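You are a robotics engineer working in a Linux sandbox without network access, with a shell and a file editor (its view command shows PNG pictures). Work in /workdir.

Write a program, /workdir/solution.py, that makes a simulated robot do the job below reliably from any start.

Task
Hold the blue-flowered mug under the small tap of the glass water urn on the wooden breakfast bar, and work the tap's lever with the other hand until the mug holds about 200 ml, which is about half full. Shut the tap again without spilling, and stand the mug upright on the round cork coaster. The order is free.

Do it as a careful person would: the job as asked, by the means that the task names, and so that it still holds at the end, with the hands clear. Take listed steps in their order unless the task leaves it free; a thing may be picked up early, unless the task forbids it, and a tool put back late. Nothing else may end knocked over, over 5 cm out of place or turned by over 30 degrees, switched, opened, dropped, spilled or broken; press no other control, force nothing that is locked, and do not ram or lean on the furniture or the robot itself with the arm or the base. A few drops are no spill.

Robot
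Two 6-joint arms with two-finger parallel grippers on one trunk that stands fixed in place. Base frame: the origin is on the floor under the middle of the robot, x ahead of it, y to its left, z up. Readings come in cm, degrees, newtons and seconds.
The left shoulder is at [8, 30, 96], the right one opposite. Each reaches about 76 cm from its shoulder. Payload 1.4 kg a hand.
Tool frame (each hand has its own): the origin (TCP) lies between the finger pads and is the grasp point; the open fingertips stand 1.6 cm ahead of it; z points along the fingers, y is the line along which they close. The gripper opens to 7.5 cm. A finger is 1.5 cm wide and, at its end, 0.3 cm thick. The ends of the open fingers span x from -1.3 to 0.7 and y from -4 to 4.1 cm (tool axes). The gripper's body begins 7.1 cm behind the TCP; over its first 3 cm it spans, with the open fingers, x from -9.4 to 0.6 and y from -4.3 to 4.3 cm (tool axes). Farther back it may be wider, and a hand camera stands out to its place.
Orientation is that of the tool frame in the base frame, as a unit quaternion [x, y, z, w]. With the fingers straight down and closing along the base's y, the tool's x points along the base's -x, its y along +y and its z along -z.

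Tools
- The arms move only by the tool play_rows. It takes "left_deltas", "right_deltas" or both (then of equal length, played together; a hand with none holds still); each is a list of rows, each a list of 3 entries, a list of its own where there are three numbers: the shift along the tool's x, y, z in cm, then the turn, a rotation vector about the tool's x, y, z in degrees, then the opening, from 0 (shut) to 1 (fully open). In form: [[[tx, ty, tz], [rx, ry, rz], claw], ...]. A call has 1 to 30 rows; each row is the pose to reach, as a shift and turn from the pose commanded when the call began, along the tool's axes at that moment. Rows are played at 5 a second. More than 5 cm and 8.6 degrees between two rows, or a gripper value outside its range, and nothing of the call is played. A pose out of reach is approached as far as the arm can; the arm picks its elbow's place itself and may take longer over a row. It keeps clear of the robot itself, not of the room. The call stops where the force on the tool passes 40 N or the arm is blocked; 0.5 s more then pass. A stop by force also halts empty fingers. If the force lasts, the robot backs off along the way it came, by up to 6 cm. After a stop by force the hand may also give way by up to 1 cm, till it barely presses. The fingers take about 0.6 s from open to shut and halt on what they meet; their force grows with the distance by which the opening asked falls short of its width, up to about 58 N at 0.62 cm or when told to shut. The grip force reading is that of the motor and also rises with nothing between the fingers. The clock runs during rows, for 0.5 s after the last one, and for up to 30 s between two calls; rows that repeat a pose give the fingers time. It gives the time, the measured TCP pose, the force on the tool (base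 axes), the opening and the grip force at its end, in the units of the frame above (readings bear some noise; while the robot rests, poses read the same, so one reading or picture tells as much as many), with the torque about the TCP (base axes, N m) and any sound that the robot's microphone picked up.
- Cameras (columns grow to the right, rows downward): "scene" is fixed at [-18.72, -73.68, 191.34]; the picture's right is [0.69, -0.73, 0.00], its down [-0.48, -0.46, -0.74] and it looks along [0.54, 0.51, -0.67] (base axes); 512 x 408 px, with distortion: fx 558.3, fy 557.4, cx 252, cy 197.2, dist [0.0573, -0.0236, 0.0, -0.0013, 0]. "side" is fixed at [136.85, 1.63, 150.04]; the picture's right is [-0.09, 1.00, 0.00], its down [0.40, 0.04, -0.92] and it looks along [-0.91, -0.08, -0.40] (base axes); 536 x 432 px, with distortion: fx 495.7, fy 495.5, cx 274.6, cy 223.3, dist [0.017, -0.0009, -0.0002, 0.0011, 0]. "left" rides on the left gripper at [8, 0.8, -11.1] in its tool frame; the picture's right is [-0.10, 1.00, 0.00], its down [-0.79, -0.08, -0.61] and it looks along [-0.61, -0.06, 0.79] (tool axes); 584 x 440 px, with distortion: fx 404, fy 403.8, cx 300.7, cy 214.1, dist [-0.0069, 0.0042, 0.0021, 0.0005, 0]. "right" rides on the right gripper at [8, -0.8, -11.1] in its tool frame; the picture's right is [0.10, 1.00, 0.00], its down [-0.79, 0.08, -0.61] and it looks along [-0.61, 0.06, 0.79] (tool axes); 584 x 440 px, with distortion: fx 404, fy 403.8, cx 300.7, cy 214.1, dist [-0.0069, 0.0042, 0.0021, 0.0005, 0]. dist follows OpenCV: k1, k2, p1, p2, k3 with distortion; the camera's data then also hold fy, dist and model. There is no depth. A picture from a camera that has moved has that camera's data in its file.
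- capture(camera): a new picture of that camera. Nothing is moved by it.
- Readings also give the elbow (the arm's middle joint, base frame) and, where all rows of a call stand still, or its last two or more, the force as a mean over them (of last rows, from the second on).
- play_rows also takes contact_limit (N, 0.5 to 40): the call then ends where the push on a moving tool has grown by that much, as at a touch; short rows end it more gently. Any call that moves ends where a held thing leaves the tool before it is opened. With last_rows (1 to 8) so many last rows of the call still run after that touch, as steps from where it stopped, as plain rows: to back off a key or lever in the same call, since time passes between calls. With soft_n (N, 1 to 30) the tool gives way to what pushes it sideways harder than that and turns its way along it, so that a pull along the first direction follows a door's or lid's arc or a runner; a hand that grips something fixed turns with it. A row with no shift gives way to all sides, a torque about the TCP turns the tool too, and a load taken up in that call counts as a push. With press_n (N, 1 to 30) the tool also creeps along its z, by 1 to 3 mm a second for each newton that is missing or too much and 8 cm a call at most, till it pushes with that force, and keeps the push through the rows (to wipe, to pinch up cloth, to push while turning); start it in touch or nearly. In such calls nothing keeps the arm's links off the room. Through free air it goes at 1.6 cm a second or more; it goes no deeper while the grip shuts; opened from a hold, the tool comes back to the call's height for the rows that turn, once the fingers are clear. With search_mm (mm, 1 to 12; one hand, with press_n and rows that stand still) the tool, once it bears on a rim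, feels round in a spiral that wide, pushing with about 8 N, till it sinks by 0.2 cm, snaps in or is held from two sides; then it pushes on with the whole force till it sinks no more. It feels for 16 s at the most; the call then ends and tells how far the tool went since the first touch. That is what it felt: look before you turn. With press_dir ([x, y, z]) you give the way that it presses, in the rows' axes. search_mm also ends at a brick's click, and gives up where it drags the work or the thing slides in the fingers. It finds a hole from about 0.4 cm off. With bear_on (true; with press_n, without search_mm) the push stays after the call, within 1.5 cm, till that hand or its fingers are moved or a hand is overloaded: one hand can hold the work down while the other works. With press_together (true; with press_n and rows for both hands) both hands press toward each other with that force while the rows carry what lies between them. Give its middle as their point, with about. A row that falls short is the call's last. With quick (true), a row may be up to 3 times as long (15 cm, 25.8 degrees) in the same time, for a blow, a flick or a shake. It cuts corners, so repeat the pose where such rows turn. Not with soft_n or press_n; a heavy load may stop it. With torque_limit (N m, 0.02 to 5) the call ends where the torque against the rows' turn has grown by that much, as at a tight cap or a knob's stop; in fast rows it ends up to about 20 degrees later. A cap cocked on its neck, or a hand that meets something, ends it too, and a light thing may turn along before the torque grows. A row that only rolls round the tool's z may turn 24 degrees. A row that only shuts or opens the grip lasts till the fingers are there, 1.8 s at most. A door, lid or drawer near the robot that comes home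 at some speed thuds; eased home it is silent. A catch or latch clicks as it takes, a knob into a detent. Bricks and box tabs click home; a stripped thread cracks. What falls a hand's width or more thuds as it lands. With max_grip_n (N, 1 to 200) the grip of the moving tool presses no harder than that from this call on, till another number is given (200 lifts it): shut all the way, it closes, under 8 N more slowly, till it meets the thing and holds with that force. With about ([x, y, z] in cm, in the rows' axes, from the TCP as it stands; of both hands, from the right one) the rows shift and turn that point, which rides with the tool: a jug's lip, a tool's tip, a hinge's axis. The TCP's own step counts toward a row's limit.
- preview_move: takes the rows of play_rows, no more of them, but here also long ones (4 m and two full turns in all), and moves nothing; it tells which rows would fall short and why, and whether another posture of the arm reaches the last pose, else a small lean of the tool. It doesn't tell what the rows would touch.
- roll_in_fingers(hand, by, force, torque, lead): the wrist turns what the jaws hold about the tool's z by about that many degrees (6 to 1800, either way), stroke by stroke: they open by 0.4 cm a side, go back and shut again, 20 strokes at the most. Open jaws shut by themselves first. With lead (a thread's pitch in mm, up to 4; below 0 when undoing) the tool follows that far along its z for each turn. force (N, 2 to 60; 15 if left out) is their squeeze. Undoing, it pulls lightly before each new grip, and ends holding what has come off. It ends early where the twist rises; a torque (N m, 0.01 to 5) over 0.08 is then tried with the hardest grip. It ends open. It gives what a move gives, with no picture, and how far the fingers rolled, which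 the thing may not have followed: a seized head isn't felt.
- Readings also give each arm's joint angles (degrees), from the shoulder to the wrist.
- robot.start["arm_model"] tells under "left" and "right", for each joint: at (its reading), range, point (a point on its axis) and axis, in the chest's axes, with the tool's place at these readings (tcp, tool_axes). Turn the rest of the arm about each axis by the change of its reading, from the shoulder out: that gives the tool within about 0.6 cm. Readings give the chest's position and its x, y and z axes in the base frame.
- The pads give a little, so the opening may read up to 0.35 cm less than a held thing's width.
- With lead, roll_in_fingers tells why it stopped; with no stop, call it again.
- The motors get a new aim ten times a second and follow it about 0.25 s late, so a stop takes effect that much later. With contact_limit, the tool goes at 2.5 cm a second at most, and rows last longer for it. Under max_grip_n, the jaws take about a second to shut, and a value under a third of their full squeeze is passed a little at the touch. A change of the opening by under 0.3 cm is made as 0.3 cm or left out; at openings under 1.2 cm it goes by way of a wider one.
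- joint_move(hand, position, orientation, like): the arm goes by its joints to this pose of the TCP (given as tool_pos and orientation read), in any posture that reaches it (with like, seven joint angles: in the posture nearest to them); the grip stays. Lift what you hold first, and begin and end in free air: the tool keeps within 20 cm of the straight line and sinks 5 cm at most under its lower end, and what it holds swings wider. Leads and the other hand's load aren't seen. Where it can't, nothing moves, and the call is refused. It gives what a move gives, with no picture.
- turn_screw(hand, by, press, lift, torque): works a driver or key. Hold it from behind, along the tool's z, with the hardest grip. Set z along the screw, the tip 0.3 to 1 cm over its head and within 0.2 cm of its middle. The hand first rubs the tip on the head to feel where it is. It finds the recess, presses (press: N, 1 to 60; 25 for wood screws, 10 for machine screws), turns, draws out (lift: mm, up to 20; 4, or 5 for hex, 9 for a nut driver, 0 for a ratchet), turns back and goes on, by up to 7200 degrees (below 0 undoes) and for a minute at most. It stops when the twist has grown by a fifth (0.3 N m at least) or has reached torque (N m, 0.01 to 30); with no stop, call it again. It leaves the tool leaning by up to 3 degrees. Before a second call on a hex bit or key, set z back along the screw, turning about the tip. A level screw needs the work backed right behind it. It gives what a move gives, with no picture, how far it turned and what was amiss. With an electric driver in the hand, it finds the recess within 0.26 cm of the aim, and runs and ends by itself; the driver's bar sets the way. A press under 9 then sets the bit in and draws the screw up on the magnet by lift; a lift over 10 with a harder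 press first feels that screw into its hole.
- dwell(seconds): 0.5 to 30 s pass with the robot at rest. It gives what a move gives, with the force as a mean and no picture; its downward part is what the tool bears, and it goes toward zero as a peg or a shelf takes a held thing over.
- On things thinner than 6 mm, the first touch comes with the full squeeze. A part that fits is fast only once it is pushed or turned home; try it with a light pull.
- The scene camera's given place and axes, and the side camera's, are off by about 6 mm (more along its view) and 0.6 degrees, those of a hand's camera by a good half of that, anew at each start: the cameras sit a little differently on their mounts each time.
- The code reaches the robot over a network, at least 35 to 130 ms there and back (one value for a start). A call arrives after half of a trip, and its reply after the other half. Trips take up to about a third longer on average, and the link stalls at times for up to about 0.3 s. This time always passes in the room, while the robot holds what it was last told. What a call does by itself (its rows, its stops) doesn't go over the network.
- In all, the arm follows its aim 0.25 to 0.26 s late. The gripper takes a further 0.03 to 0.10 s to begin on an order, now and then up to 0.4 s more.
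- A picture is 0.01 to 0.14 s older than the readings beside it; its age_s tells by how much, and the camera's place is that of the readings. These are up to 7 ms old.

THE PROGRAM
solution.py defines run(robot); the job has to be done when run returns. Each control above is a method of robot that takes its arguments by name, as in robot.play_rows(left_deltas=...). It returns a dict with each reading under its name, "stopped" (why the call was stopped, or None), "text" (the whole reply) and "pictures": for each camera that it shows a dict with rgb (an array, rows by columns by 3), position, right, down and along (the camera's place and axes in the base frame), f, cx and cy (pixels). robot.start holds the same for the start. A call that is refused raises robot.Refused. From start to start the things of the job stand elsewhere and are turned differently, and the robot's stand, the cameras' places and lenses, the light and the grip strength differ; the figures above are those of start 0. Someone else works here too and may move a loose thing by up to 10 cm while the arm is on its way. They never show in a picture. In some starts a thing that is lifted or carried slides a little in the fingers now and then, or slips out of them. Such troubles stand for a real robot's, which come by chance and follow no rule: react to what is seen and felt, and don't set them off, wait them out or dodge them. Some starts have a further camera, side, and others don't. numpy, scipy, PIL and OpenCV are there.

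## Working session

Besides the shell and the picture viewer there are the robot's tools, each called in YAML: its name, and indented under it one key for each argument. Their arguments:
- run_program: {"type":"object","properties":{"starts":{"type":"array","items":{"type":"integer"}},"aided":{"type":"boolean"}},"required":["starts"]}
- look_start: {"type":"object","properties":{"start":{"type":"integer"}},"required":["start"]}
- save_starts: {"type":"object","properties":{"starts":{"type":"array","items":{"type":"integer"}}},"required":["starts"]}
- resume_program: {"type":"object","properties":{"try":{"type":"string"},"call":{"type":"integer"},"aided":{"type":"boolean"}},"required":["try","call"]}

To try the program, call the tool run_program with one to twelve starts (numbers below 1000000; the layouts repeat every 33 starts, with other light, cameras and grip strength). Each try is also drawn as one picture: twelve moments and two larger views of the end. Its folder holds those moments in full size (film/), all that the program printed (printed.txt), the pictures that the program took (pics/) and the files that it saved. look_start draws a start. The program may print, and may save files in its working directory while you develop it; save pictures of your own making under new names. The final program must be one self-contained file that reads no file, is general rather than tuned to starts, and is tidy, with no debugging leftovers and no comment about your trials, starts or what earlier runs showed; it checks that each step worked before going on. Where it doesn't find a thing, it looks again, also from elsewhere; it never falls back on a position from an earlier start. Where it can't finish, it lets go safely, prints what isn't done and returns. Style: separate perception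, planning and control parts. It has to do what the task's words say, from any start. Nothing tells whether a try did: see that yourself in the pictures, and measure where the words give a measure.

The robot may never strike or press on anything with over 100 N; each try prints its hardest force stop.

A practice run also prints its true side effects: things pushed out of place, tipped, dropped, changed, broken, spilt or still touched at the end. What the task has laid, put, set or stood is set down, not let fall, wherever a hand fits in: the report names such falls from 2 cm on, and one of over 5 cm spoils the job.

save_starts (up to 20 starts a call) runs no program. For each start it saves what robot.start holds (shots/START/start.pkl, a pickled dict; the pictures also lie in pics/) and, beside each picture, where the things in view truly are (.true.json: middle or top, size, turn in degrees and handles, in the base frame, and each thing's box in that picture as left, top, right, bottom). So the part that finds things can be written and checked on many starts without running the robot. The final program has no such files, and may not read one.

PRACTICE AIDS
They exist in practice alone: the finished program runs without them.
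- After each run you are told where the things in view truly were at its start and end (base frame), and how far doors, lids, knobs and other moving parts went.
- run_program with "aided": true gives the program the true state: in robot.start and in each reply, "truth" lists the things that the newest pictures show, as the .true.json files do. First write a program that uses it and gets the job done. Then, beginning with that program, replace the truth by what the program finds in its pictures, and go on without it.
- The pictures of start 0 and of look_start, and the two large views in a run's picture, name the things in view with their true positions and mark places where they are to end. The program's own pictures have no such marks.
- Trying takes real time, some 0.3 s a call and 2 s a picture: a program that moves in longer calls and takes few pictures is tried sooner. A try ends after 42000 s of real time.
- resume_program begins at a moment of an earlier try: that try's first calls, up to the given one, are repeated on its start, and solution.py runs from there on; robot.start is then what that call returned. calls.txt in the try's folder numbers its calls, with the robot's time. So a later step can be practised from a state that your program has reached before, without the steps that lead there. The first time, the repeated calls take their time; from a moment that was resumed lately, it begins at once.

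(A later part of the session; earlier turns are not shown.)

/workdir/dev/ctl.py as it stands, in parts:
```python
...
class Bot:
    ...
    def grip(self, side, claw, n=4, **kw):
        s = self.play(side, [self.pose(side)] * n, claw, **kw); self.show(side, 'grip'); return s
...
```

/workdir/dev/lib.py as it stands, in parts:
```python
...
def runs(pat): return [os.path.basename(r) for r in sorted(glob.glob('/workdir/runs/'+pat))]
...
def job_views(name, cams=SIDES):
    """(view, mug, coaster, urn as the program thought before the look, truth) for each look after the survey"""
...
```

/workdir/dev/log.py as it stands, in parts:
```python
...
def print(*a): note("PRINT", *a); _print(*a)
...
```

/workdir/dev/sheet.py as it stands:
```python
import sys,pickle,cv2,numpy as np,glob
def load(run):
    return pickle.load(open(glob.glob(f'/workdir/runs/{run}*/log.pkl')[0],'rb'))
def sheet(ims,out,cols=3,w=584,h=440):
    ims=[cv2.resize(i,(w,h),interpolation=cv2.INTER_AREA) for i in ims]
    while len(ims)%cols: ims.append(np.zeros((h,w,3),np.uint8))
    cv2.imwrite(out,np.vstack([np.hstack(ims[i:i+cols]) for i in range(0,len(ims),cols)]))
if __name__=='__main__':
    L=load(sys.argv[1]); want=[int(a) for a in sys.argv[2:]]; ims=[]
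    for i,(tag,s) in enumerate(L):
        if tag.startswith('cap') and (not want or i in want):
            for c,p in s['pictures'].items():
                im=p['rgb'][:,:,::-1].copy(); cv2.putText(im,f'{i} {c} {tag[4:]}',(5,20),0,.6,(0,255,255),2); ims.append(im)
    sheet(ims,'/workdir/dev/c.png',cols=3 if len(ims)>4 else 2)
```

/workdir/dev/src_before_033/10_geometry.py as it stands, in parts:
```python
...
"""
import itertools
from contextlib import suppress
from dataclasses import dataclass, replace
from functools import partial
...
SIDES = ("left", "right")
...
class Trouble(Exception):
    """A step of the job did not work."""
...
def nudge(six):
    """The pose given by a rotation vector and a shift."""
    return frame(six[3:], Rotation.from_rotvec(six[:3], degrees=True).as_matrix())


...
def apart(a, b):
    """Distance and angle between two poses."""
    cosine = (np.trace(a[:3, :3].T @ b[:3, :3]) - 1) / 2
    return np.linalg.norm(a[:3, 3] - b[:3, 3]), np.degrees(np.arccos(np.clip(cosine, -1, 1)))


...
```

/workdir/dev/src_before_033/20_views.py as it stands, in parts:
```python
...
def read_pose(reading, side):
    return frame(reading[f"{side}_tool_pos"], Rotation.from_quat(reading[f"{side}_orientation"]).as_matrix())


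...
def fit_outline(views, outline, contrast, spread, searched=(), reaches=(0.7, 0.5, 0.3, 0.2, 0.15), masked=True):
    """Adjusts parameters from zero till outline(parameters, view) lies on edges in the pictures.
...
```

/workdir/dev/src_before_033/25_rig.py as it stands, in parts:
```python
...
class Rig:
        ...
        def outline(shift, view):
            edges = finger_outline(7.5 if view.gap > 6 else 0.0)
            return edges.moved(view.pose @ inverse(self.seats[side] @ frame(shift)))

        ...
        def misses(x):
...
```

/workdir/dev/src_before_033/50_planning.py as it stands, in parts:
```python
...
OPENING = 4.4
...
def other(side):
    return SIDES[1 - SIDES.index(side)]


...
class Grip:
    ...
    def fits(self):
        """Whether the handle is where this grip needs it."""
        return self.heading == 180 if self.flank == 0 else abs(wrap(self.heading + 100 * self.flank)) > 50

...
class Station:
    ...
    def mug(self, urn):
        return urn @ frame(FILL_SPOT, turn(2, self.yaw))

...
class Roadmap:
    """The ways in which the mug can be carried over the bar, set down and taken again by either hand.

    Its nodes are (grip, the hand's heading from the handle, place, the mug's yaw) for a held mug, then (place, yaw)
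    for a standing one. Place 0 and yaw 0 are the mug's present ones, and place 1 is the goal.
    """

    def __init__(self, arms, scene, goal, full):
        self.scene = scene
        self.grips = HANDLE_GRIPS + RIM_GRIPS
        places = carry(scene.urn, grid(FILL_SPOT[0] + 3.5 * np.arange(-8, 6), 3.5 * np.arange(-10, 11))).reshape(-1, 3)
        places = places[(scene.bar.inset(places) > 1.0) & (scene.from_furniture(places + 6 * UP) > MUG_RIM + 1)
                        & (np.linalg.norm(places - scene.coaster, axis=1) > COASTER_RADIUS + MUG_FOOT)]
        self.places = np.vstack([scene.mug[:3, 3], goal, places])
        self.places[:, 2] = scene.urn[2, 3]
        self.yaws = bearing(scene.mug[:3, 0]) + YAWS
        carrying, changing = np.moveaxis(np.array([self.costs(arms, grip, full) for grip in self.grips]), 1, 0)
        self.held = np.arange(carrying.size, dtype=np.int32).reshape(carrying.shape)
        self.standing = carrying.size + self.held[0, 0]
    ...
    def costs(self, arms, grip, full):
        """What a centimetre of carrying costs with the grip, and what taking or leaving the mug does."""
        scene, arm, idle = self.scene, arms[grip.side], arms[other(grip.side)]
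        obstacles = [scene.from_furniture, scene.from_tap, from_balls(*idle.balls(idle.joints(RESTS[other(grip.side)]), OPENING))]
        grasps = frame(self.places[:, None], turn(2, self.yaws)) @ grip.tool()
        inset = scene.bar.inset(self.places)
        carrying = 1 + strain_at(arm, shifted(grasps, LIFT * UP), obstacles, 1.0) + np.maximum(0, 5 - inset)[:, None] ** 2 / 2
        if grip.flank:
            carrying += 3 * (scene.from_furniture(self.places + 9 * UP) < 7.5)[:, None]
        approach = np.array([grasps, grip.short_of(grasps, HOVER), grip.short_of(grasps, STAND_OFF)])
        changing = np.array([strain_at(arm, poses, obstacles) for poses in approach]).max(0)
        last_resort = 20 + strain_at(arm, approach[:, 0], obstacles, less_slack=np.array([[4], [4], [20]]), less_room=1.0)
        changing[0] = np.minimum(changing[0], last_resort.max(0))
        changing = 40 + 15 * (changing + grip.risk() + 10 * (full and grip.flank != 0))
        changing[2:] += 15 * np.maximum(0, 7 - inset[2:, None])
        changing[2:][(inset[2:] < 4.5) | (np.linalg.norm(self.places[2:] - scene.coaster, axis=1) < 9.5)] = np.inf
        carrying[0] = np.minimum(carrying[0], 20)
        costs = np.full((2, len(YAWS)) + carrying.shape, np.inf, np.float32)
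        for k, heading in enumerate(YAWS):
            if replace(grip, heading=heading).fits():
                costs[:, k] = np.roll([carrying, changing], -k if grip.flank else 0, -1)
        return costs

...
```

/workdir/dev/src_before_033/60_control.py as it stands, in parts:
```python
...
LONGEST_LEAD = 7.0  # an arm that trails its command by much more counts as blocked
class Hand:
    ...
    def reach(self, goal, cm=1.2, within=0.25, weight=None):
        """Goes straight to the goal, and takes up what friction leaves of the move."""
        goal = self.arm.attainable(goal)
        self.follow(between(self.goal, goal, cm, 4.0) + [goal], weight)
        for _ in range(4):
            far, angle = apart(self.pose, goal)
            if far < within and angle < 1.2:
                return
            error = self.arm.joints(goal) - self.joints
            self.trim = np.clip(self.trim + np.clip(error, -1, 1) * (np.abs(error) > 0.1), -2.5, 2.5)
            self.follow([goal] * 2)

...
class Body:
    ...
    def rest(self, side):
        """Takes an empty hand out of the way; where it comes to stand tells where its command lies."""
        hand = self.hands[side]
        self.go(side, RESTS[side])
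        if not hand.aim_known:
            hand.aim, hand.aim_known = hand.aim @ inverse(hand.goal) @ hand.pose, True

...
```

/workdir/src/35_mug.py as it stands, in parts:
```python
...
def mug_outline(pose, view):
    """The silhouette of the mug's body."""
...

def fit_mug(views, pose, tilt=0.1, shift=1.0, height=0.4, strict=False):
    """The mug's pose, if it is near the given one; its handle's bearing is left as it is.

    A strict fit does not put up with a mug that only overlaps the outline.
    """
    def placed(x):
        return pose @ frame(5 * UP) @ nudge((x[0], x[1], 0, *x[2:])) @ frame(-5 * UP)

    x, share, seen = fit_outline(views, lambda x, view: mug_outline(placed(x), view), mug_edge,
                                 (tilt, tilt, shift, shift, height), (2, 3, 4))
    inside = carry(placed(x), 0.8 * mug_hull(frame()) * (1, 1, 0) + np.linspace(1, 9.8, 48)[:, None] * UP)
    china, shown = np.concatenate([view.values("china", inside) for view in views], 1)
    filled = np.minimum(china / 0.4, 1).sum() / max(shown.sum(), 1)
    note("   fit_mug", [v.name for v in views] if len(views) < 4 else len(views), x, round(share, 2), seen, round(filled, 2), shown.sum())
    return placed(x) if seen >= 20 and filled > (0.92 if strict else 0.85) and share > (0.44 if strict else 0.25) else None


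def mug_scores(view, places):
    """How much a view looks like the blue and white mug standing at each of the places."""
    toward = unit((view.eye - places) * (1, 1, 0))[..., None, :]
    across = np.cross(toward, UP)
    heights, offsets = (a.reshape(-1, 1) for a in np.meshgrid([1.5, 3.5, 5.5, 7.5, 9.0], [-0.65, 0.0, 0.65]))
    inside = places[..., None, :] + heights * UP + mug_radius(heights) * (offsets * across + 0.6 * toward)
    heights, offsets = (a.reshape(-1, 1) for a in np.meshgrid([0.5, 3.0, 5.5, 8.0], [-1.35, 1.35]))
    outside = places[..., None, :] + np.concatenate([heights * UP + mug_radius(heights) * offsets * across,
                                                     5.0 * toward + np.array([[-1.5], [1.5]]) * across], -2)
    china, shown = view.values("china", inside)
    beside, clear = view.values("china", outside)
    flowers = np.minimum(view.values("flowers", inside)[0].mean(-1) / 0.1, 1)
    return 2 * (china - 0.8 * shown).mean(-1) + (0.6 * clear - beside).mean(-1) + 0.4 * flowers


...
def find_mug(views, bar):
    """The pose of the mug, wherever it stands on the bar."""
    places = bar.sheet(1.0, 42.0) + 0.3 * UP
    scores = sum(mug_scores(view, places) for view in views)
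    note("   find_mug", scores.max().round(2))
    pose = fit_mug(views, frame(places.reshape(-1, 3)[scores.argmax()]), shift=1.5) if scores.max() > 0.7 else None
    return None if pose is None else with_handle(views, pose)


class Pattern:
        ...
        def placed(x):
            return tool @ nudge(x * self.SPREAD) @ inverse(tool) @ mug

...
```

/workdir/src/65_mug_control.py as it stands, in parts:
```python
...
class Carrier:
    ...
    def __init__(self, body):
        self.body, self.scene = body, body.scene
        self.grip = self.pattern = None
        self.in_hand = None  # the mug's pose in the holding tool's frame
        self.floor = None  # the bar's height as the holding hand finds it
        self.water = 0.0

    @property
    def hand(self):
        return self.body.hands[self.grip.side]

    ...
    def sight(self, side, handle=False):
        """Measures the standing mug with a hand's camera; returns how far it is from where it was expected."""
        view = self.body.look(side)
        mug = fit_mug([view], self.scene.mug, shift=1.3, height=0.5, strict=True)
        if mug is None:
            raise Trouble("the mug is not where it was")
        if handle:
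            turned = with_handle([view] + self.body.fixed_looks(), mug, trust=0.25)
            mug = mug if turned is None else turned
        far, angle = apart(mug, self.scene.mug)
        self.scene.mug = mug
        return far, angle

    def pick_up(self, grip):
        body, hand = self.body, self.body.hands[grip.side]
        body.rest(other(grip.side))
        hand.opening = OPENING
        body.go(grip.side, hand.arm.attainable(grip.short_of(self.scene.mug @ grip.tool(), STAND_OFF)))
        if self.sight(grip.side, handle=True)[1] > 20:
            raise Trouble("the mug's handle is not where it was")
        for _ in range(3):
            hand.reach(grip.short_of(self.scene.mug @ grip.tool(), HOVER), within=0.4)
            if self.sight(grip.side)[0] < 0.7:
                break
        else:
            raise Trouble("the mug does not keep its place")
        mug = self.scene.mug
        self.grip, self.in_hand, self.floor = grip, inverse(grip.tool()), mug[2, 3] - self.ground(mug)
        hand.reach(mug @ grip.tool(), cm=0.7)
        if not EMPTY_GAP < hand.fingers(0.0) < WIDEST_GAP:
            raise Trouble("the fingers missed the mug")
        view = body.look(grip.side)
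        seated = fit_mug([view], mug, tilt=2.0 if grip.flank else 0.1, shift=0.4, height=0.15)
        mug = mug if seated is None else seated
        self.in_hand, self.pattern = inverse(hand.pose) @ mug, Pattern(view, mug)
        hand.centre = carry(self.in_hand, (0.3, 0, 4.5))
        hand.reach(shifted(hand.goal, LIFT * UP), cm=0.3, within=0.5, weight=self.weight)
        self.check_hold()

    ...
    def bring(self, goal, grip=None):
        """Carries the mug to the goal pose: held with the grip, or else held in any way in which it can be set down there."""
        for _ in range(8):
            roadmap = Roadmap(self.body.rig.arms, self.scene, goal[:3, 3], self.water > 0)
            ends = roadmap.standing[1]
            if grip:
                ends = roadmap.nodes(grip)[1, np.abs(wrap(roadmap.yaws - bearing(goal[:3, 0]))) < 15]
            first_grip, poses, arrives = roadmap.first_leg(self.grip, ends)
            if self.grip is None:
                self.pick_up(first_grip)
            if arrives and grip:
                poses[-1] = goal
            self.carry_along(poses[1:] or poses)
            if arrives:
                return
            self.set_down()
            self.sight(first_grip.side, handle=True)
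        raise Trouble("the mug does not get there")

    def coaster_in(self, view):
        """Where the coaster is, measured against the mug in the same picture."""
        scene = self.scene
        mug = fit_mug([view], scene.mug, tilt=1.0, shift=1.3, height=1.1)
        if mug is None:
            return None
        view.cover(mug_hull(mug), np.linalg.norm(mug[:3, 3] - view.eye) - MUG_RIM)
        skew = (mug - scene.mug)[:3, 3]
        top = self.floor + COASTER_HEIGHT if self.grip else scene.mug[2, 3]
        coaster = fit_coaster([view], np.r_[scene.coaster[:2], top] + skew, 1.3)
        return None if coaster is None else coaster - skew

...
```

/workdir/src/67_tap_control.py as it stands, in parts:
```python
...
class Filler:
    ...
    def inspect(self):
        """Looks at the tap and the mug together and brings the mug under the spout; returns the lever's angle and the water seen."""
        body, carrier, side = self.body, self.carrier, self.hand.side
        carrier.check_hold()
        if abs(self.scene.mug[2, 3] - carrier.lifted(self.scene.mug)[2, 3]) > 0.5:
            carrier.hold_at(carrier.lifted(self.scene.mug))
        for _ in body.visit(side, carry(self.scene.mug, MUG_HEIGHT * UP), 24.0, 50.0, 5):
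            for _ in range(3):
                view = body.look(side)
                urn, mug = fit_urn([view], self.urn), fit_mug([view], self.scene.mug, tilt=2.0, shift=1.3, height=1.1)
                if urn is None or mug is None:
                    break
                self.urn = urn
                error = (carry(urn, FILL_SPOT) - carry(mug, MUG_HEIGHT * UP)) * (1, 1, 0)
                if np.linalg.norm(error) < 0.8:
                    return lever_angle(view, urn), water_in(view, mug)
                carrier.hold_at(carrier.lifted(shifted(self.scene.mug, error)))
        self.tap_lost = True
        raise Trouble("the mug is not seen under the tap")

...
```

```bash
cd /workdir/dev; cat > t70.py <<'E'
exec(open('/workdir/dev/lib.py').read())
rows=[]
for name in runs('02[3-9]*')+runs('03*'):
    try: L=load(name)
    except Exception: continue
    for side in SIDES:
        aim=read_pose(L[0][1],side); prev=aim
        for i,(t,s) in enumerate(L):
            if t!='play_rows': continue
            d=s.get('_kw',{}).get(side+'_deltas')
            if d: aim=aim@nudge(np.r_[d[-1][1],d[-1][0]])
            far,ang=apart(aim,read_pose(s,side)); far0=apart(aim,prev)[0]
            if d and (far>6.6 or 'blocked' in (s.get('stopped') or '')): rows.append((name,side,i,round(far,2),round(ang,1),round(far0,2),len(d),(s.get('stopped') or '')[:60]))
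            if s.get('stopped'): aim=read_pose(s,side)
            prev=read_pose(s,side)
print(len(rows))
for r in sorted(rows,key=lambda r:-r[3])[:30]: print(r)
print([r for r in rows if 'blocked' in r[-1]])
E
python3 t70.py
```

```text
38
('023_start68', 'right', 20, np.float64(12.99), np.float64(19.0), np.float64(18.84), 8, 'stopped in row 8 (right hand): the arm was blocked (hand on ')
('030_start107', 'left', 15, np.float64(11.26), np.float64(8.9), np.float64(6.2), 3, 'stopped in row 2 (left hand): the arm was blocked; the comma')
('029_start107', 'left', 222, np.float64(10.29), np.float64(16.5), np.float64(8.36), 2, 'stopped in row 2 (left hand): the arm was blocked; the comma')
('025_start22', 'left', 113, np.float64(8.69), np.float64(27.8), np.float64(12.25), 16, 'stopped in row 7 (left hand): the held thing left the tool; ')
('032_start140', 'left', 314, np.float64(8.52), np.float64(14.3), np.float64(6.93), 2, 'stopped in row 2 (left hand): the arm was blocked; the comma')
('029_start107', 'left', 221, np.float64(7.69), np.float64(11.9), np.float64(7.7), 4, '')
('025_start21', 'left', 245, np.float64(7.65), np.float64(12.2), np.float64(8.14), 2, '')
('031_start109', 'right', 172, np.float64(7.09), np.float64(10.5), np.float64(7.48), 2, '')
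('031_start143', 'left', 198, np.float64(7.08), np.float64(11.4), np.float64(7.07), 2, '')
('031_start138', 'left', 145, np.float64(7.05), np.float64(11.0), np.float64(6.3), 2, '')
('032_start153', 'left', 241, np.float64(7.03), np.float64(11.5), np.float64(6.17), 3, '')
('031_start143', 'left', 197, np.float64(7.0), np.float64(11.5), np.float64(6.98), 2, '')
('025_start21', 'left', 244, np.float64(6.99), np.float64(11.2), np.float64(6.21), 3, '')
('031_start109', 'right', 173, np.float64(6.99), np.float64(10.5), np.float64(7.13), 2, '')
('025_start21', 'left', 246, np.float64(6.94), np.float64(11.3), np.float64(7.37), 2, '')
('029_start107', 'left', 204, np.float64(6.91), np.float64(11.3), np.float64(8.22), 7, '')
('031_start143', 'left', 196, np.float64(6.91), np.float64(11.7), np.float64(6.34), 4, '')
('031_start109', 'right', 178, np.float64(6.86), np.float64(11.0), np.float64(6.63), 8, '')
('031_start138', 'left', 152, np.float64(6.86), np.float64(11.0), np.float64(6.63), 3, '')
('032_start140', 'left', 313, np.float64(6.86), np.float64(10.8), np.float64(6.66), 2, '')
('025_start21', 'left', 247, np.float64(6.85), np.float64(11.2), np.float64(5.41), 7, '')
('032_start140', 'right', 217, np.float64(6.85), np.float64(11.3), np.float64(8.69), 7, '')
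('029_start107', 'left', 205, np.float64(6.84), np.float64(11.4), np.float64(8.32), 2, '')
('031_start126', 'left', 166, np.float64(6.84), np.float64(11.0), np.float64(6.86), 2, '')
('031_start138', 'left', 153, np.float64(6.84), np.float64(11.1), np.float64(6.88), 2, '')
('031_start126', 'left', 165, np.float64(6.82), np.float64(11.1), np.float64(6.91), 2, '')
('031_start138', 'left', 156, np.float64(6.78), np.float64(10.4), np.float64(6.79), 2, '')
('031_start138', 'left', 154, np.float64(6.77), np.float64(11.0), np.float64(6.87), 2, '')
('031_start138', 'left', 155, np.float64(6.76), np.float64(10.7), np.float64(6.8), 2, '')
('032_start153', 'right', 137, np.float64(6.74), np.float64(11.4), np.float64(7.52), 10, '')
[('023_start68', 'right', 20, np.float64(12.99), np.float64(19.0), np.float64(18.84), 8, 'stopped in row 8 (right hand): the arm was blocked (hand on '), ('029_start107', 'left', 222, np.float64(10.29), np.float64(16.5), np.float64(8.36), 2, 'stopped in row 2 (left hand): the arm was blocked; the comma'), ('030_start107', 'left', 15, np.float64(11.26), np.float64(8.9), np.float64(6.2), 3, 'stopped in row 2 (left hand): the arm was blocked; the comma'), ('032_start140', 'left', 314, np.float64(8.52), np.float64(14.3), np.float64(6.93), 2, 'stopped in row 2 (left hand): the arm was blocked; the comma')]
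```

```bash
cd /workdir; python3 - <<'E'
p='src/60_control.py'; s=open(p).read()
s=s.replace('''            far, angle = apart(self.pose, goal)
            if far < within and angle < 1.2:
                return
''','''            far, angle = apart(self.pose, goal)
            lead = apart(self.aim, read_pose(self.body.reading, self.side))[0]
            if (far < within and angle < 1.2) or lead > LONGEST_LEAD - 0.5:
                return
''')
open(p,'w').write(s)
p='src/50_planning.py'; s=open(p).read()
s=s.replace('''    for a standing one. Place 0 and yaw 0 are the mug's present ones, and place 1 is the goal.
    """

    def __init__(self, arms, scene, goal, full):
        self.scene = scene
''','''    for a standing one. Place 0 and yaw 0 are the mug's present ones, and place 1 is the goal.
    misses counts for each grip how often it has just failed to take the mug.
    """

    def __init__(self, arms, scene, goal, full, misses):
        self.scene, self.misses = scene, misses
''')
s=s.replace('''            if replace(grip, heading=heading).fits():
                costs[:, k] = np.roll([carrying, changing], -k if grip.flank else 0, -1)
''','''            turned = replace(grip, heading=heading)
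            if turned.fits():
                costs[:, k] = np.roll([carrying, changing], -k if grip.flank else 0, -1)
                costs[1, k, 0] += 40 * self.misses[turned] * (self.misses[turned] - 1)
''')
open(p,'w').write(s)
p='src/65_mug_control.py'; s=open(p).read()
s=s.replace('''        self.water = 0.0

''','''        self.water = 0.0
        self.misses = Counter()

''',1)
s=s.replace('''        body.rest(other(grip.side))
        hand.opening = OPENING
''','''        self.misses[grip] += 1
        body.rest(other(grip.side))
        hand.opening = OPENING
''',1)
s=s.replace('''            raise Trouble("the fingers missed the mug")
''','''            raise Trouble("the fingers missed the mug")
        self.misses.clear()
''',1)
s=s.replace("goal[:3, 3], self.water > 0)","goal[:3, 3], self.water > 0, self.misses)")
open(p,'w').write(s)
p='src/10_geometry.py'; s=open(p).read()
s=s.replace("import itertools\n","import itertools\nfrom collections import Counter\n",1)
open(p,'w').write(s)
E
dev/mk.sh; grep -n "Roadmap(" dev/*.py | grep -v "^dev/res.py" | cut -c1-150; dev/o.sh 032_start149 | grep -n "inspect\|pour\|swing\|water\|lever" | cut -c1-200; echo; dev/o.sh 032_start162 | grep -n -A60 "inspect" | cut -c1-200 | head -120
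```

```text
dev/t41.py:11:    R=Roadmap(rig.arms,sc,goal[:3,3],False)
dev/t56.py:4:S=plan_station(rig.arms,sc); goal=S.mug(sc.urn); R=Roadmap(rig.arms,sc,goal[:3,3],False)
dev/t59.py:7:        sc.mug=mug; R=Roadmap(rig.arms,sc,goal[:3,3],False)
106:#119 [191.5] inspect
113: lever 0.0 1.18
114: water [] lowest [1.75]
115: #122 [195.9] inspect (0.0, None) expected 0 dose 0 urn [59.98 -2.59 94.69] yaw 180 tilt 0.0
116:#122 [195.9] pour 100.0
117:#122 [195.9] take_lever 0.0
121: #129 [208.0] look left T [56.72 -3.76 97. ] yaw 102.0 tilt 1 lever 0.3
124: #130 [210.1] swing 0.0 -> 35.0 got 34.6 T [-0.08, 0.07, -0.32] F [-6.6, -1.0, -0.8]
126: #133 [220.3] swing 34.8 -> -1.9 got -0.9 T [0.3, -0.19, 0.56] F [-7.0, -8.2, 0.6]
128:#135 [223.1] inspect
135: lever -1.0 1.05
136: water [(3.6, 0.11)] lowest [1.75]
137: #138 [229.1] inspect (-1.0, 96.86722219082047) expected 99 dose 319 urn [60.35 -3.07 94.57] yaw -179 tilt 0.0
138:#138 [229.1] pour 103.13277780917953
139:#138 [229.1] take_lever 0.0
143: #146 [241.3] look left T [56.48 -3.76 97.1 ] yaw 101.0 tilt 3 lever 0.8
146: #147 [243.6] swing 0.0 -> 35.0 got 34.7 T [-0.2, 0.26, -0.3] F [0.3, 2.0, 0.9]
148: #150 [254.2] swing 34.9 -> -1.8 got -1.3 T [0.08, -0.3, 0.29] F [-7.6, -8.0, 0.5]
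149: #151 [255.2] swing -1.3 -> -3.0 got -1.9 T [0.3, -0.23, 0.63] F [-5.4, -6.6, 0.4]
151:#153 [257.9] inspect
161: lever 0.0 0.92
162: water [(2.0, 0.04), (6.6, 0.21)] lowest [1.75]
163: #159 [267.2] inspect (0.0, 213.921709460143) expected 198 dose 653 urn [60.17 -2.95 94.72] yaw 180 tilt 0.0
193:PRINT The mug stands on the coaster with about 214 ml of water.

52:#70 [103.9] inspect
53- #71 [103.9] look left T [54.95 -7.45 96.9 ] yaw 103.0 tilt 1
54- pattern [0.01 0.08 0.03 -0. -0. 0. ] 0.99 810
55- #71 [103.9] check_hold [56.14 -7.03 96.65] yaw 104 tilt 0.2 in hand [-0.06 -0.03 -0.09] [0.01 -0.5 0.8 ]
56- #73 [107.9] look right T [54.95 -7.45 96.9 ] yaw 103.0 tilt 0
57- fit_urn ['right'] [0.4 0.7 0.39 0.04] 0.72 99
58- fit_mug ['right'] [-1.54 0.1 0.51 3.13 1.39] 0.95 77 1.0 47.0
59- #75 [109.8] look right T [57.25 -7.45 96.5 ] yaw 103.0 tilt 4
60- fit_urn ['right'] [-0.38 0.05 0.01 -0.04] 0.68 99
61- fit_mug ['right'] [-1.29 -1.73 0.29 2.53 0.02] 0.4 77 1.0 45.0
62- lever 0.0 0.98
63- water [] lowest [1.75]
64: #75 [109.8] inspect (0.0, None) expected 0 dose 0 urn [58.3 -7.47 95.15] yaw 179 tilt 0.0
65-#75 [109.8] pour 100.0
66-#75 [109.8] take_lever 0.0
67- #77 [115.7] look right T [57.25 -7.45 96.5 ] yaw 103.0 tilt 4
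68- fit_urn ['right'] [0.2 -0.38 0.44 0.52] 0.6 85
69- #81 [121.2] fingers right 0.0 gap 0.76 F [-1.2, -0.3, 1.1] off [0.15 0.13 0.23]
70- #82 [121.2] look left T [57.25 -7.45 96.5 ] yaw 103.0 tilt 4
71- pattern [-0.15 4.83 -0.06 0.05 0.02 0.01] 0.98 810
72- #82 [121.2] check_hold [58.39 -6.59 96.18] yaw 104 tilt 5.0 in hand [0.55 -0.07 -0.65] [-0.03 -5.33 0.96]
73- #83 [123.4] swing 0.0 -> 35.0 got 35.3 T [-0.11, 0.22, -0.34] F [1.2, 4.3, 0.6]
74-#85 [131.3] shut -0.07536934328166467 0.0
75- #86 [133.3] swing 35.3 -> -1.6 got -0.7 T [0.24, -0.12, 0.57] F [-4.7, -6.0, 0.3]
76- #87 [134.5] fingers right 3.0 gap 2.96 F [-3.4, -4.2, -1.7] off [-0.03 0.27 0.27]
77:#88 [136.1] inspect
78- #89 [136.1] look left T [57.45 -7.35 96. ] yaw 103.0 tilt 7
79- pattern [-0.26 2.02 0.03 0.07 0.01 0. ] 0.98 810
80- #89 [136.1] check_hold [58.52 -6.34 95.58] yaw 105 tilt 7.0 in hand [0.85 -0.11 -0.91] [-0.17 -7.35 1.19]
81- #92 [143.4] look right T [57.35 -6.75 96.6 ] yaw 103.0 tilt 1
82- fit_urn ['right'] [-0.38 0.67 -0.11 -0.11] 0.71 98
83- fit_mug ['right'] [-1.9 -1.2 -0.03 3.13 1.41] 0.93 63 1.0 38.0
84- #95 [145.8] look right T [56.95 -7.55 96.8 ] yaw 103.0 tilt 1
85- fit_urn ['right'] [-0.06 -0.01 -0. -0.03] 0.69 98
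86- fit_mug ['right'] [-0.38 -1.3 -0.64 0.22 -0.35] 0.47 72 0.98 43.0
87- #97 [147.8] look right T [54.28 -7.34 96.8 ] yaw 104.0 tilt 1
88- fit_urn ['right'] [0.09 0.04 0.03 0.07] 0.7 98
89- fit_mug ['right'] [-1.19 -1.35 0.11 2.78 1.37] 0.98 60 1.0 29.0
90- #100 [151.1] look right T [56.88 -7.54 97.1 ] yaw 104.0 tilt 1
91- fit_urn ['right'] [0.49 -0.15 -0.18 -0.04] 0.55 80
92- fit_mug ['right'] [-1.03 -1.87 -0.05 2.99 1.46] 0.93 68 1.0 40.0
93- lever 8.0 0.68
94- water [(3.65, 0.2)] lowest [1.75]
95: #100 [151.1] inspect (8.0, 98.63494600626964) expected 99 dose 320 urn [58.12 -7.68 95.56] yaw 180 tilt 0.0
96-#100 [151.1] take_lever 8.0
97- #102 [157.0] look right T [56.88 -7.44 97.1 ] yaw 104.0 tilt 1
98- fit_urn ['right'] [0.22 0.1 0.05 0.12] 0.76 78
99- #106 [162.2] fingers right 0.0 gap 0.78 F [-2.2, -0.2, 0.0] off [-0.06 0.13 0.12]
100-#106 [162.2] shut -0.2104625452220148 1.0
101- #107 [163.4] swing 7.8 -> -2.7 got -1.7 T [0.33, -0.1, 0.54] F [-5.8, -5.3, -0.6]
102- #108 [164.6] fingers right 3.0 gap 2.96 F [-3.5, -3.4, -2.6] off [-0.14 0.27 0.01]
103:#109 [166.4] inspect
104- #110 [166.4] look left T [56.98 -7.44 97. ] yaw 104.0 tilt 2
105- pattern [0.01 1.02 -0.14 0.04 0.01 0.02] 0.98 810
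106- #110 [166.4] check_hold [58.14 -6.85 96.67] yaw 105 tilt 1.2 in hand [0.99 -0.11 -1.05] [-0.04 -8.37 1.23]
107- #112 [171.9] look right T [56.98 -7.44 97. ] yaw 104.0 tilt 2
108- fit_urn ['right'] [-1.25 0.12 -0.08 -0.02] 0.66 99
109- fit_mug ['right'] [-2.03 -1.38 0.15 3.16 1.47] 0.95 63 1.0 37.0
110- lever 0.0 0.95
111- water [(3.7, 0.17)] lowest [1.75]
112: #112 [171.9] inspect (0.0, 100.40868212319943) expected 99 dose 320 urn [57.91 -7.54 95.66] yaw 179 tilt 0.0
113-#112 [171.9] pour 99.59131787680057
114-#112 [171.9] take_lever 0.0
115- #114 [177.4] look right T [56.98 -7.34 97. ] yaw 104.0 tilt 2
116- fit_urn ['right'] [0.26 -0.18 0.08 0.23] 0.56 81
117- #121 [185.7] fingers right 0.0 gap 0.78 F [-2.6, -2.5, -0.8] off [-0.01 0.23 -0.68]
118- #122 [185.7] look left T [56.98 -7.34 96.9 ] yaw 104.0 tilt 2 lever 0.2
119- pattern [-0.06 0.51 -0.03 0.03 -0.01 0.01] 0.98 810
120- #122 [185.7] check_hold [58.14 -6.79 96.56] yaw 105 tilt 1.7 in hand [1.06 -0.11 -1.12] [-0.04 -8.88 1.3 ]
121- #123 [187.8] swing 0.0 -> 35.0 got 34.6 T [-0.1, 0.11, -0.34] F [-3.1, 1.5, -0.9]
122-#125 [196.1] shut 0.18372498835182682 0.60815309221843
123- #126 [197.9] swing 34.7 -> -1.9 got -0.9 T [0.36, -0.17, 0.56] F [-4.4, -6.7, -3.5]
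124- #127 [199.2] fingers right 3.0 gap 2.96 F [-3.7, -3.1, -3.8] off [-0.24 0.4 -0.56]
125:#128 [201.0] inspect
126- #129 [201.0] look left T [56.98 -7.34 96.8 ] yaw 104.0 tilt 3
127- pattern [-0.03 0.66 0.04 0.02 0. 0. ] 0.97 810
128- #129 [201.0] check_hold [58.01 -6.68 96.36] yaw 105 tilt 2.6 in hand [1.16 -0.12 -1.2 ] [-0.1 -9.54 1.31]
129- #131 [206.4] look right T [56.98 -7.34 96.8 ] yaw 104.0 tilt 4
130- fit_urn ['right'] [-0.35 0.29 -0. -0.1 ] 0.63 99
131- fit_mug ['right'] [-0.65 -1.53 -0.73 -0.16 -0.57] 0.45 73 0.98 41.0
132- #133 [208.6] look right T [53.48 -7.34 96.8 ] yaw 104.0 tilt 2
133- fit_urn ['right'] [0.16 0.04 0.03 0.06] 0.66 99
134- fit_mug ['right'] [-1.46 -2.23 0.08 2.74 1.45] 0.96 57 1.0 26.0
135- #135 [210.6] look right T [56.48 -7.34 97. ] yaw 104.0 tilt 2
136- fit_urn ['right'] [-0.07 0.01 -0. -0.02] 0.63 99
137- fit_mug ['right'] [-0.5 -2.2 -0.57 0.16 -0.24] 0.39 71 1.0 40.0
138- #138 [214.1] look right T [53.88 -7.44 96.8 ] yaw 104.0 tilt 2
139- fit_urn ['right'] [0.91 -0.23 -0.17 -0.16] 0.62 86
140- fit_mug ['right'] [-0.94 -3. 0.01 2.6 1.38] 0.96 66 1.0 28.0
141- #140 [216.1] look right T [56.72 -7.33 97. ] yaw 105.0 tilt 3
142- fit_urn ['right'] [-0.15 -0.36 -0.11 -0.39] 0.5 86
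143- fit_mug ['right'] [-0.17 -3.11 -0. 2.81 1.16] 0.87 64 1.0 38.0
144- lever -4.0 0.72
145- water [(2.0, 0.07), (6.45, 0.16)] lowest [1.75]
146: #140 [216.1] inspect (-4.0, 207.52177066489068) expected 200 dose 638 urn [58.33 -7.45 95.27] yaw 179 tilt 0.0
147-#141 [221.4] stand_on_coaster
148- legs 76 [('l', 65, 0, 180, [59.0, 13.0], 121)]
149-#141 [221.4] carry_along
150- #143 [224.7] look left T [55.32 -1.93 96.8 ] yaw 105.0 tilt 3
151- pattern [0.06 1.64 -0.4 0. -0. 0.01] 0.97 810
152- #143 [224.7] check_hold [56.43 -1.29 96.32] yaw 106 tilt 2.2 in hand [1.38 -0.07 -1.35] [0.28 -11.18 1.39]
153- #145 [227.5] look left T [55.32 3.27 97.6 ] yaw 105.0 tilt 1
154- pattern [-0.05 0.22 -0.03 0.01 -0.01 0.01] 0.97 810
155- #145 [227.5] check_hold [56.57 3.82 97.11] yaw 106 tilt 0.6 in hand [1.41 -0.07 -1.39] [0.29 -11.4 1.45]
156- #147 [230.2] look left T [57.11 8.97 97.9 ] yaw 114.0 tilt 1
157- pattern [0. -0. -0. -0. -0. -0.] 0.94 810
158- #147 [230.2] check_hold [58.23 9.39 97.31] yaw 115 tilt 0.4 in hand [1.41 -0.07 -1.39] [0.29 -11.4 1.45]
159- #149 [232.6] look left T [58.3 12.77 98. ] yaw 120.0 tilt 1
160- pattern [-0.28 -0.02 0.1 -0.02 -0.01 -0. ] 0.93 810
161- #149 [232.6] check_hold [59.4 13.19 97.43] yaw 121 tilt 0.1 in hand [1.4 -0.11 -1.37] [0.1 -11.38 1.68]
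162- #152 [239.4] look right T [58.3 12.87 98. ] yaw 120.0 tilt 1
163- fit_mug ['right'] [0.31 -0.64 2.29 1.13 0.77] 0.57 74 1.0 40.0
164- fit_coaster ['right'] [-0.28 -1.99 0.01] 0.71 35
165- #152 [239.4] coaster_in [58.92 10.93 95.79] mug [59.34 13.21 97.4 ] TRUE [58.4, 12.7, 95.3]
166- #154 [245.2] look left T [58.3 12.87 98. ] yaw 120.0 tilt 1
167- pattern [-0.18 0.01 -0.15 -0. -0. -0.01] 0.92 810
168- #154 [245.2] check_hold [59.39 13.29 97.48] yaw 122 tilt 0.2 in hand [1.41 -0.12 -1.36] [0.18 -11.39 1.9 ]
169-#155 [247.0] set_down
170- #158 [252.1] fingers left 4.4 gap 4.39 F [-0.8, 0.0, 0.0] off [0.12 -0.04 -0.07]
171- #161 [259.8] look left T [57.8 10.87 95.7 ] yaw 120.0 tilt 0
```

```bash
cd /workdir/dev; tail -5 lib.py; cat > t71.py <<'E'
exec(open('/workdir/dev/lib.py').read())
import re
LAST=[]
def note(*a): LAST[:]=a
rows=[]
half=int(sys.argv[1])
for name in (runs('02[5-9]*')+runs('03*'))[half::2]:
    try: t=open(f'/workdir/runs/{name}/out.txt').read(); J=job_views(name,SIDES+('scene','side'))
    except Exception as e: continue
    if 'calibrate' not in t: continue
    lines=t.split('\n'); want={}
    for k,l in enumerate(lines):
        m=re.match(r'  #(\d+) \S+ look (left|right|scene|side)',l)
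        if m and k+3<len(lines):
            if 'fit_urn' in lines[k+1] and 'fit_mug' in lines[k+2]: want[int(m[1])]='tap'
            elif 'fit_mug' in lines[k+1] and ('fit_coaster' in lines[k+2] or 'coaster_in' in lines[k+2]): want[int(m[1])]='coaster'
    for v,mug,co,urn,T in J:
        if v.i not in want: continue
        out=[]
        for sh,h in ((1.3,1.1),(2.0,1.3),(2.4,1.3)):
            r=fit_mug([v],mug,tilt=2.0 if want[v.i]=='tap' else 1.0,shift=sh,height=h); _,_,x,share,seen,china,shown=LAST
            out.append((x,share,seen,china))
        rows.append((name,v.i,want[v.i],v.name,out))
pickle.dump(rows,open(f't71_{half}.pkl','wb'))
print(len(rows))
E
(OMP_NUM_THREADS=1 python3 t71.py 0 & OMP_NUM_THREADS=1 python3 t71.py 1; wait)
python3 - <<'E'
import pickle,numpy as np
np.set_printoptions(precision=2,suppress=True,linewidth=200)
R=pickle.load(open('t71_0.pkl','rb'))+pickle.load(open('t71_1.pkl','rb'))
for kind in ('tap','coaster'):
    r=[x for x in R if x[2]==kind]; print(kind,len(r))
    for k in range(3): print(' share pct',np.percentile([x[4][k][1] for x in r],[0,2,5,10,25,50]),' offset pct',np.percentile([np.linalg.norm(x[4][k][0][2:4]) for x in r],[50,90,97,100]), 'z',np.percentile([x[4][k][0][4] for x in r],[0,3,50,97,100]))
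    for x in r:
        d=max(np.linalg.norm(x[4][0][0][2:]-x[4][k][0][2:]) for k in (1,2))
        if d>0.6 or x[4][1][1]<0.55: print(x[:4],*[f'{o[0][2:]} {o[1]} {o[2]} {o[3]} |' for o in x[4]])
E
```

```text
def overlay(v,M,text=''):
    im=v.rgb[:,:,::-1].copy()
    if M is not None:
        e=mug_outline(M,v); ok=v.locate(e.points)[1]; draw(im,v,e.points[ok],(0,255,0),dots=1.5); draw(im,v,e.points[~ok],(0,0,255),dots=1)
    cv2.putText(im,f'{v.run[-2:]}:{v.i} {text}',(5,430),0,.7,(0,255,255),2); return im
103
121
tap 154
 share pct [0.39 0.48 0.88 0.9  0.94 0.95]  offset pct [1.12 1.69 2.79 3.18] z [-0.57 -0.05  0.91  1.57  1.76]
 share pct [0.69 0.9  0.9  0.92 0.94 0.95]  offset pct [1.15 1.78 3.16 3.26] z [-0.21  0.4   0.94  1.59  1.77]
 share pct [0.35 0.87 0.9  0.92 0.94 0.95]  offset pct [1.17 1.78 3.16 3.27] z [-0.22  0.4   0.94  1.59  1.77]
('032_start162', 75, 'tap', 'right') [0.29 2.53 0.02] 0.4 77 1.0 | [0.68 3.19 0.82] 0.98 78 1.0 | [0.68 3.19 0.83] 0.98 78 1.0 |
('032_start162', 95, 'tap', 'right') [-0.64  0.22 -0.35] 0.47 72 0.9800000190734863 | [-0.03  3.23  1.43] 0.95 64 1.0 | [-0.03  3.23  1.43] 0.95 64 1.0 |
('032_start162', 131, 'tap', 'right') [-0.73 -0.16 -0.57] 0.45 73 1.0 | [0.09 3.12 1.55] 0.94 61 1.0 | [0.09 3.12 1.55] 0.94 61 1.0 |
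('032_start162', 135, 'tap', 'right') [-0.57  0.16 -0.24] 0.39 71 1.0 | [0.01 3.17 1.45] 0.96 60 1.0 | [0.01 3.18 1.45] 0.96 60 1.0 |
('031_start137', 127, 'tap', 'right') [-0.6   0.59 -0.16] 0.67 71 1.0 | [-0.73  0.84  0.16] 0.97 69 1.0 | [-1.23  1.05  0.23] 0.35 76 1.0 |
coaster 70
 share pct [0.57 0.62 0.68 0.72 0.79 0.84]  offset pct [0.61 1.71 2.06 2.79] z [-0.16 -0.09  0.53  1.37  1.62]
 share pct [0.57 0.62 0.68 0.72 0.79 0.84]  offset pct [0.61 1.72 2.06 2.8 ] z [-0.15 -0.1   0.53  1.38  1.63]
 share pct [0.61 0.66 0.69 0.73 0.79 0.84]  offset pct [0.61 1.72 2.06 2.98] z [-0.15 -0.1   0.53  1.59  1.71]
('032_start162', 152, 'coaster', 'right') [2.29 1.13 0.77] 0.57 74 1.0 | [2.32 1.1  0.75] 0.57 74 1.0 | [1.   2.81 1.71] 0.97 74 1.0 |
```

```bash
cd /workdir/dev; grep -h "calibrate\|find_coaster\|find_mug\|fit_urn\|fit_coaster" ../runs/032_start162/out.txt | head -8 | cut -c1-250; grep -h "calibrate" ../runs/03[12]*/out.txt | cut -c1-200; python3 - <<'E'
import pickle,numpy as np
R=pickle.load(open('t71_0.pkl','rb'))+pickle.load(open('t71_1.pkl','rb'))
import collections
d=collections.defaultdict(list)
for x in R:
    if x[2]=='tap': d[x[0]].append(np.linalg.norm(x[4][1][0][2:4]))
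print(sorted([(round(float(np.median(v)),1),k) for k,v in d.items()])[::-1][:12])
E
```

```text
  #24 [27.7] calibrate {'left': 1096, 'right': 873} [array([-0.76,  0.06, -0.05, -3.55,  1.04, -0.17]), array([-0.24,  0.17, -0.03,  3.99,  1.32, -4.13])]
   fit_urn 16 [ 0.33  0.37 -0.11 -0.05] 0.49 1489
   find_coaster 0.83
   fit_coaster ['left', 'right', 'left', 'right', 'left', 'right', 'left', 'right', 'left', 'right', 'left', 'right', 'left', 'right', 'scene', 'side'] [0.42 0.25 0.06] 0.51 606
   find_mug 6.62
   fit_urn ['right'] [0.4  0.7  0.39 0.04] 0.72 99
   fit_urn ['right'] [-0.38  0.05  0.01 -0.04] 0.68 99
   fit_urn ['right'] [ 0.2  -0.38  0.44  0.52] 0.6 85
  #24 [27.2] calibrate {'left': 1095, 'right': 1184} [array([-0.13,  0.14, -0.  , -1.9 ,  0.53,  2.31]), array([ 0.53,  0.44,  0.18,  1.72, -0.72,  0.6 ])]
  #24 [27.2] calibrate {'left': 798, 'right': 776} [array([ 0.41,  0.09, -0.13,  1.53, -2.69,  2.14]), array([ 0.19,  0.15,  0.21, -1.73, -0.4 ,  2.82])]
  #24 [26.6] calibrate {'left': 883, 'right': 966} [array([0.39, 0.46, 0.18, 2.21, 0.1 , 1.08]), array([-0.03,  0.19,  0.03, -0.56,  1.43,  4.14])]
  #24 [26.7] calibrate {'left': 965, 'right': 955} [array([-0.17,  0.25, -0.03,  2.38,  1.66,  2.53]), array([ 0.17,  0.05, -0.08, -0.48,  0.08, -4.38])]
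  #24 [26.8] calibrate {'left': 869, 'right': 1004} [array([-0.48,  0.27, -0.05, -0.12, -0.26,  1.  ]), array([-0.17,  0.42,  0.24,  1.81, -0.32,  1.13])]
  #24 [26.7] calibrate {'left': 754, 'right': 963} [array([-0.06,  0.18, -0.04, -2.09, -0.11,  0.9 ]), array([ 0.06,  0.26,  0.22, -1.07,  0.12, -2.49])]
  #24 [27.9] calibrate {'left': 786, 'right': 1047} [array([ 0.45,  0.48,  0.27,  2.55, -2.07, -2.04]), array([ 0.12,  0.42, -0.03,  3.13,  1.04, -6.3 ])]
  #24 [26.9] calibrate {'left': 990, 'right': 1135} [array([-0.62, -0.01,  0.07,  0.66,  1.59,  1.38]), array([ 0.37,  0.35,  0.1 ,  1.81, -0.99,  1.44])]
  #24 [27.9] calibrate {'left': 886, 'right': 908} [array([-0.24, -0.2 , -0.1 , -0.5 ,  1.65,  3.48]), array([-0.24,  0.55,  0.17,  2.06,  1.35,  4.23])]
  #24 [27.1] calibrate {'left': 945, 'right': 1051} [array([-0.84,  0.19, -0.04,  2.67,  1.87,  1.31]), array([-0.44,  0.56, -0.  ,  5.05, -0.92, -0.03])]
  #24 [27.1] calibrate {'left': 1173, 'right': 762} [array([-0.39,  0.17, -0.21,  1.96,  2.23, -1.07]), array([ 0.2 , -0.35,  0.1 , -1.74, -0.26,  1.96])]
  #24 [27.2] calibrate {'left': 1065, 'right': 1020} [array([-0.76, -0.22, -0.1 , -0.83,  1.02, -1.43]), array([-0.02,  0.6 ,  0.14,  3.26, -1.34, -3.18])]
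  #24 [27.1] calibrate {'left': 894, 'right': 935} [array([ 0.56,  0.45,  0.12,  0.65, -1.02, -3.49]), array([ 0.23,  0.26,  0.01, -2.49, -0.38, -1.7 ])]
  #24 [27.1] calibrate {'left': 943, 'right': 940} [array([ 0.47,  0.09,  0.05, -1.07, -0.56, -0.82]), array([ 0.11,  0.23,  0.06, -1.42,  1.02,  0.06])]
  #24 [26.5] calibrate {'left': 1147, 'right': 637} [array([ 0.31,  0.18, -0.15,  0.92, -0.11,  5.1 ]), array([ 0.83,  0.23,  0.11, -3.42,  0.  ,  2.58])]
  #24 [27.2] calibrate {'left': 1150, 'right': 974} [array([-0.27,  0.37,  0.1 ,  1.12,  0.53, -0.13]), array([-0.12,  0.58,  0.02,  2.55, -0.03,  3.26])]
  #24 [27.3] calibrate {'left': 837, 'right': 844} [array([-0.22,  0.17,  0.08,  1.56, -1.31,  1.45]), array([ 0.64,  0.89,  0.03,  5.93, -1.45, -2.18])]
  #24 [27.2] calibrate {'left': 837, 'right': 830} [array([-0.35,  0.31,  0.22,  3.23,  1.9 , -0.02]), array([ 0.45,  0.48,  0.29,  5.35, -0.81, -1.62])]
  #24 [27.7] calibrate {'left': 1096, 'right': 873} [array([-0.76,  0.06, -0.05, -3.55,  1.04, -0.17]), array([-0.24,  0.17, -0.03,  3.99,  1.32, -4.13])]
  #24 [27.1] calibrate {'left': 932, 'right': 1016} [array([ 0.83,  0.33,  0.03, -0.87, -2.56,  1.03]), array([-0.61, -0.03, -0.04, -2.45,  2.6 , -3.33])]
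[(3.1, '032_start162'), (1.8, '032_start145'), (1.7, '032_start155'), (1.6, '026_start28'), (1.5, '032_start151'), (1.5, '032_start140'), (1.5, '031_start135'), (1.5, '031_start109'), (1.4, '031_start126'), (1.4, '029_start118'), (1.3, '031_start143'), (1.3, '031_start141')]
```

```bash
cd /workdir; python3 - <<'E'
p='src/35_mug.py'; s=open(p).read()
s=s.replace('''def fit_mug(views, pose, tilt=0.1, shift=1.0, height=0.4, strict=False):
    """The mug's pose, if it is near the given one; its handle's bearing is left as it is.

    A strict fit does not put up with a mug that only overlaps the outline.
    """''','''def fit_mug(views, pose, tilt=0.1, shifts=(1.0,), height=0.4, strict=False):
    """The mug's pose, if it is near the given one; its handle's bearing is left as it is.

    The best of the fits with each of the shifts as their spread counts.
    A strict fit does not put up with a mug that only overlaps the outline.
    """''')
s=s.replace('''    x, share, seen = fit_outline(views, lambda x, view: mug_outline(placed(x), view), mug_edge,
                                 (tilt, tilt, shift, shift, height), (2, 3, 4))
''','''    fits = [fit_outline(views, lambda x, view: mug_outline(placed(x), view), mug_edge, (tilt, tilt, shift, shift, height), (2, 3, 4))
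            for shift in shifts]
    x, share, seen = max(fits, key=lambda fit: fit[1] * fit[2])
''')
s=s.replace('''def mug_scores(view, places):''','''def fit_mug_afar(view, pose):
    """The mug's pose for a camera that may differ by some centimetres from the arm that told the given one."""
    return fit_mug([view], pose, tilt=2.0, shifts=(1.3, 2.0, 2.6), height=1.3, strict=True)


def mug_scores(view, places):''')
s=s.replace("shift=1.5) if scores","shifts=(1.5,)) if scores")
open(p,'w').write(s)
p='src/65_mug_control.py'; s=open(p).read()
s=s.replace("shift=1.3, height=0.5, strict=True","shifts=(1.3,), height=0.5, strict=True")
s=s.replace("shift=0.4, height=0.15","shifts=(0.4,), height=0.15")
s=s.replace("mug = fit_mug([view], scene.mug, tilt=1.0, shift=1.3, height=1.1)","mug = fit_mug_afar(view, scene.mug)")
open(p,'w').write(s)
p='src/67_tap_control.py'; s=open(p).read()
s=s.replace("fit_mug([view], self.scene.mug, tilt=2.0, shift=1.3, height=1.1)","fit_mug_afar(view, self.scene.mug)")
open(p,'w').write(s)
E
grep -n "fit_mug" src/*.py dev/mock.py | cut -c1-200; cd dev; sed -i 's/for sh,h in ((1.3,1.1),(2.0,1.3),(2.4,1.3)):/for _ in [0]:/; s/r=fit_mug(\[v\],mug,tilt=2.0 if want\[v.i\]==.tap. else 1.0,shift=sh,height=h)/r=fit_mug_afar(v,mug)/' t71.py
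(OMP_NUM_THREADS=1 python3 t71.py 0 & OMP_NUM_THREADS=1 python3 t71.py 1; wait)
python3 - <<'E'
import pickle,numpy as np
np.set_printoptions(precision=2,suppress=True,linewidth=200)
R=pickle.load(open('t71_0.pkl','rb'))+pickle.load(open('t71_1.pkl','rb'))
for kind in ('tap','coaster'):
    r=[x for x in R if x[2]==kind]; print(kind,len(r))
    print(' share pct',np.percentile([x[4][0][1] for x in r],[0,2,5,10,25,50]),' filled',np.percentile([x[4][0][3] for x in r],[0,2,5,10]),'seen',np.percentile([x[4][0][2] for x in r],[0,2,5,10]), 'tilt',np.percentile([np.linalg.norm(x[4][0][0][:2]) for x in r],[50,90,100]))
    print({x[3] for x in r})
E
```

```text
src/35_mug.py:38:def fit_mug(views, pose, tilt=0.1, shifts=(1.0,), height=0.4, strict=False):
src/35_mug.py:53:    note("   fit_mug", [v.name for v in views] if len(views) < 4 else len(views), x, round(share, 2), seen, round(filled, 2), shown.sum())
src/35_mug.py:57:def fit_mug_afar(view, pose):
src/35_mug.py:59:    return fit_mug([view], pose, tilt=2.0, shifts=(1.3, 2.0, 2.6), height=1.3, strict=True)
src/35_mug.py:96:        own = fit_mug([view], pose)
src/35_mug.py:111:    pose = fit_mug(views, frame(places.reshape(-1, 3)[scores.argmax()]), shifts=(1.5,)) if scores.max() > 0.7 else None
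src/65_mug_control.py:52:        mug = fit_mug([view], self.scene.mug, shifts=(1.3,), height=0.5, strict=True)
src/65_mug_control.py:83:        seated = fit_mug([view], mug, tilt=2.0 if grip.flank else 0.1, shifts=(0.4,), height=0.15)
src/65_mug_control.py:149:        mug = fit_mug_afar(view, scene.mug)
src/67_tap_control.py:38:                urn, mug = fit_urn([view], self.urn), fit_mug_afar(view, self.scene.mug)
dev/mock.py:56:def fit_mug(v,pose,**k): return M.w.mug.copy() if apart(pose,M.w.mug)[0]<3 else None
103
121
tap 154
 share pct [0.71 0.9  0.9  0.92 0.94 0.95]  filled [0.99 1.   1.   1.  ] seen [57.   61.12 64.   66.  ] tilt [2.36 4.11 7.39]
{'left', 'right'}
coaster 70
 share pct [0.58 0.71 0.74 0.77 0.82 0.87]  filled [1. 1. 1. 1.] seen [71.   73.38 78.   80.  ] tilt [1.63 2.34 3.27]
{'left', 'right'}
```

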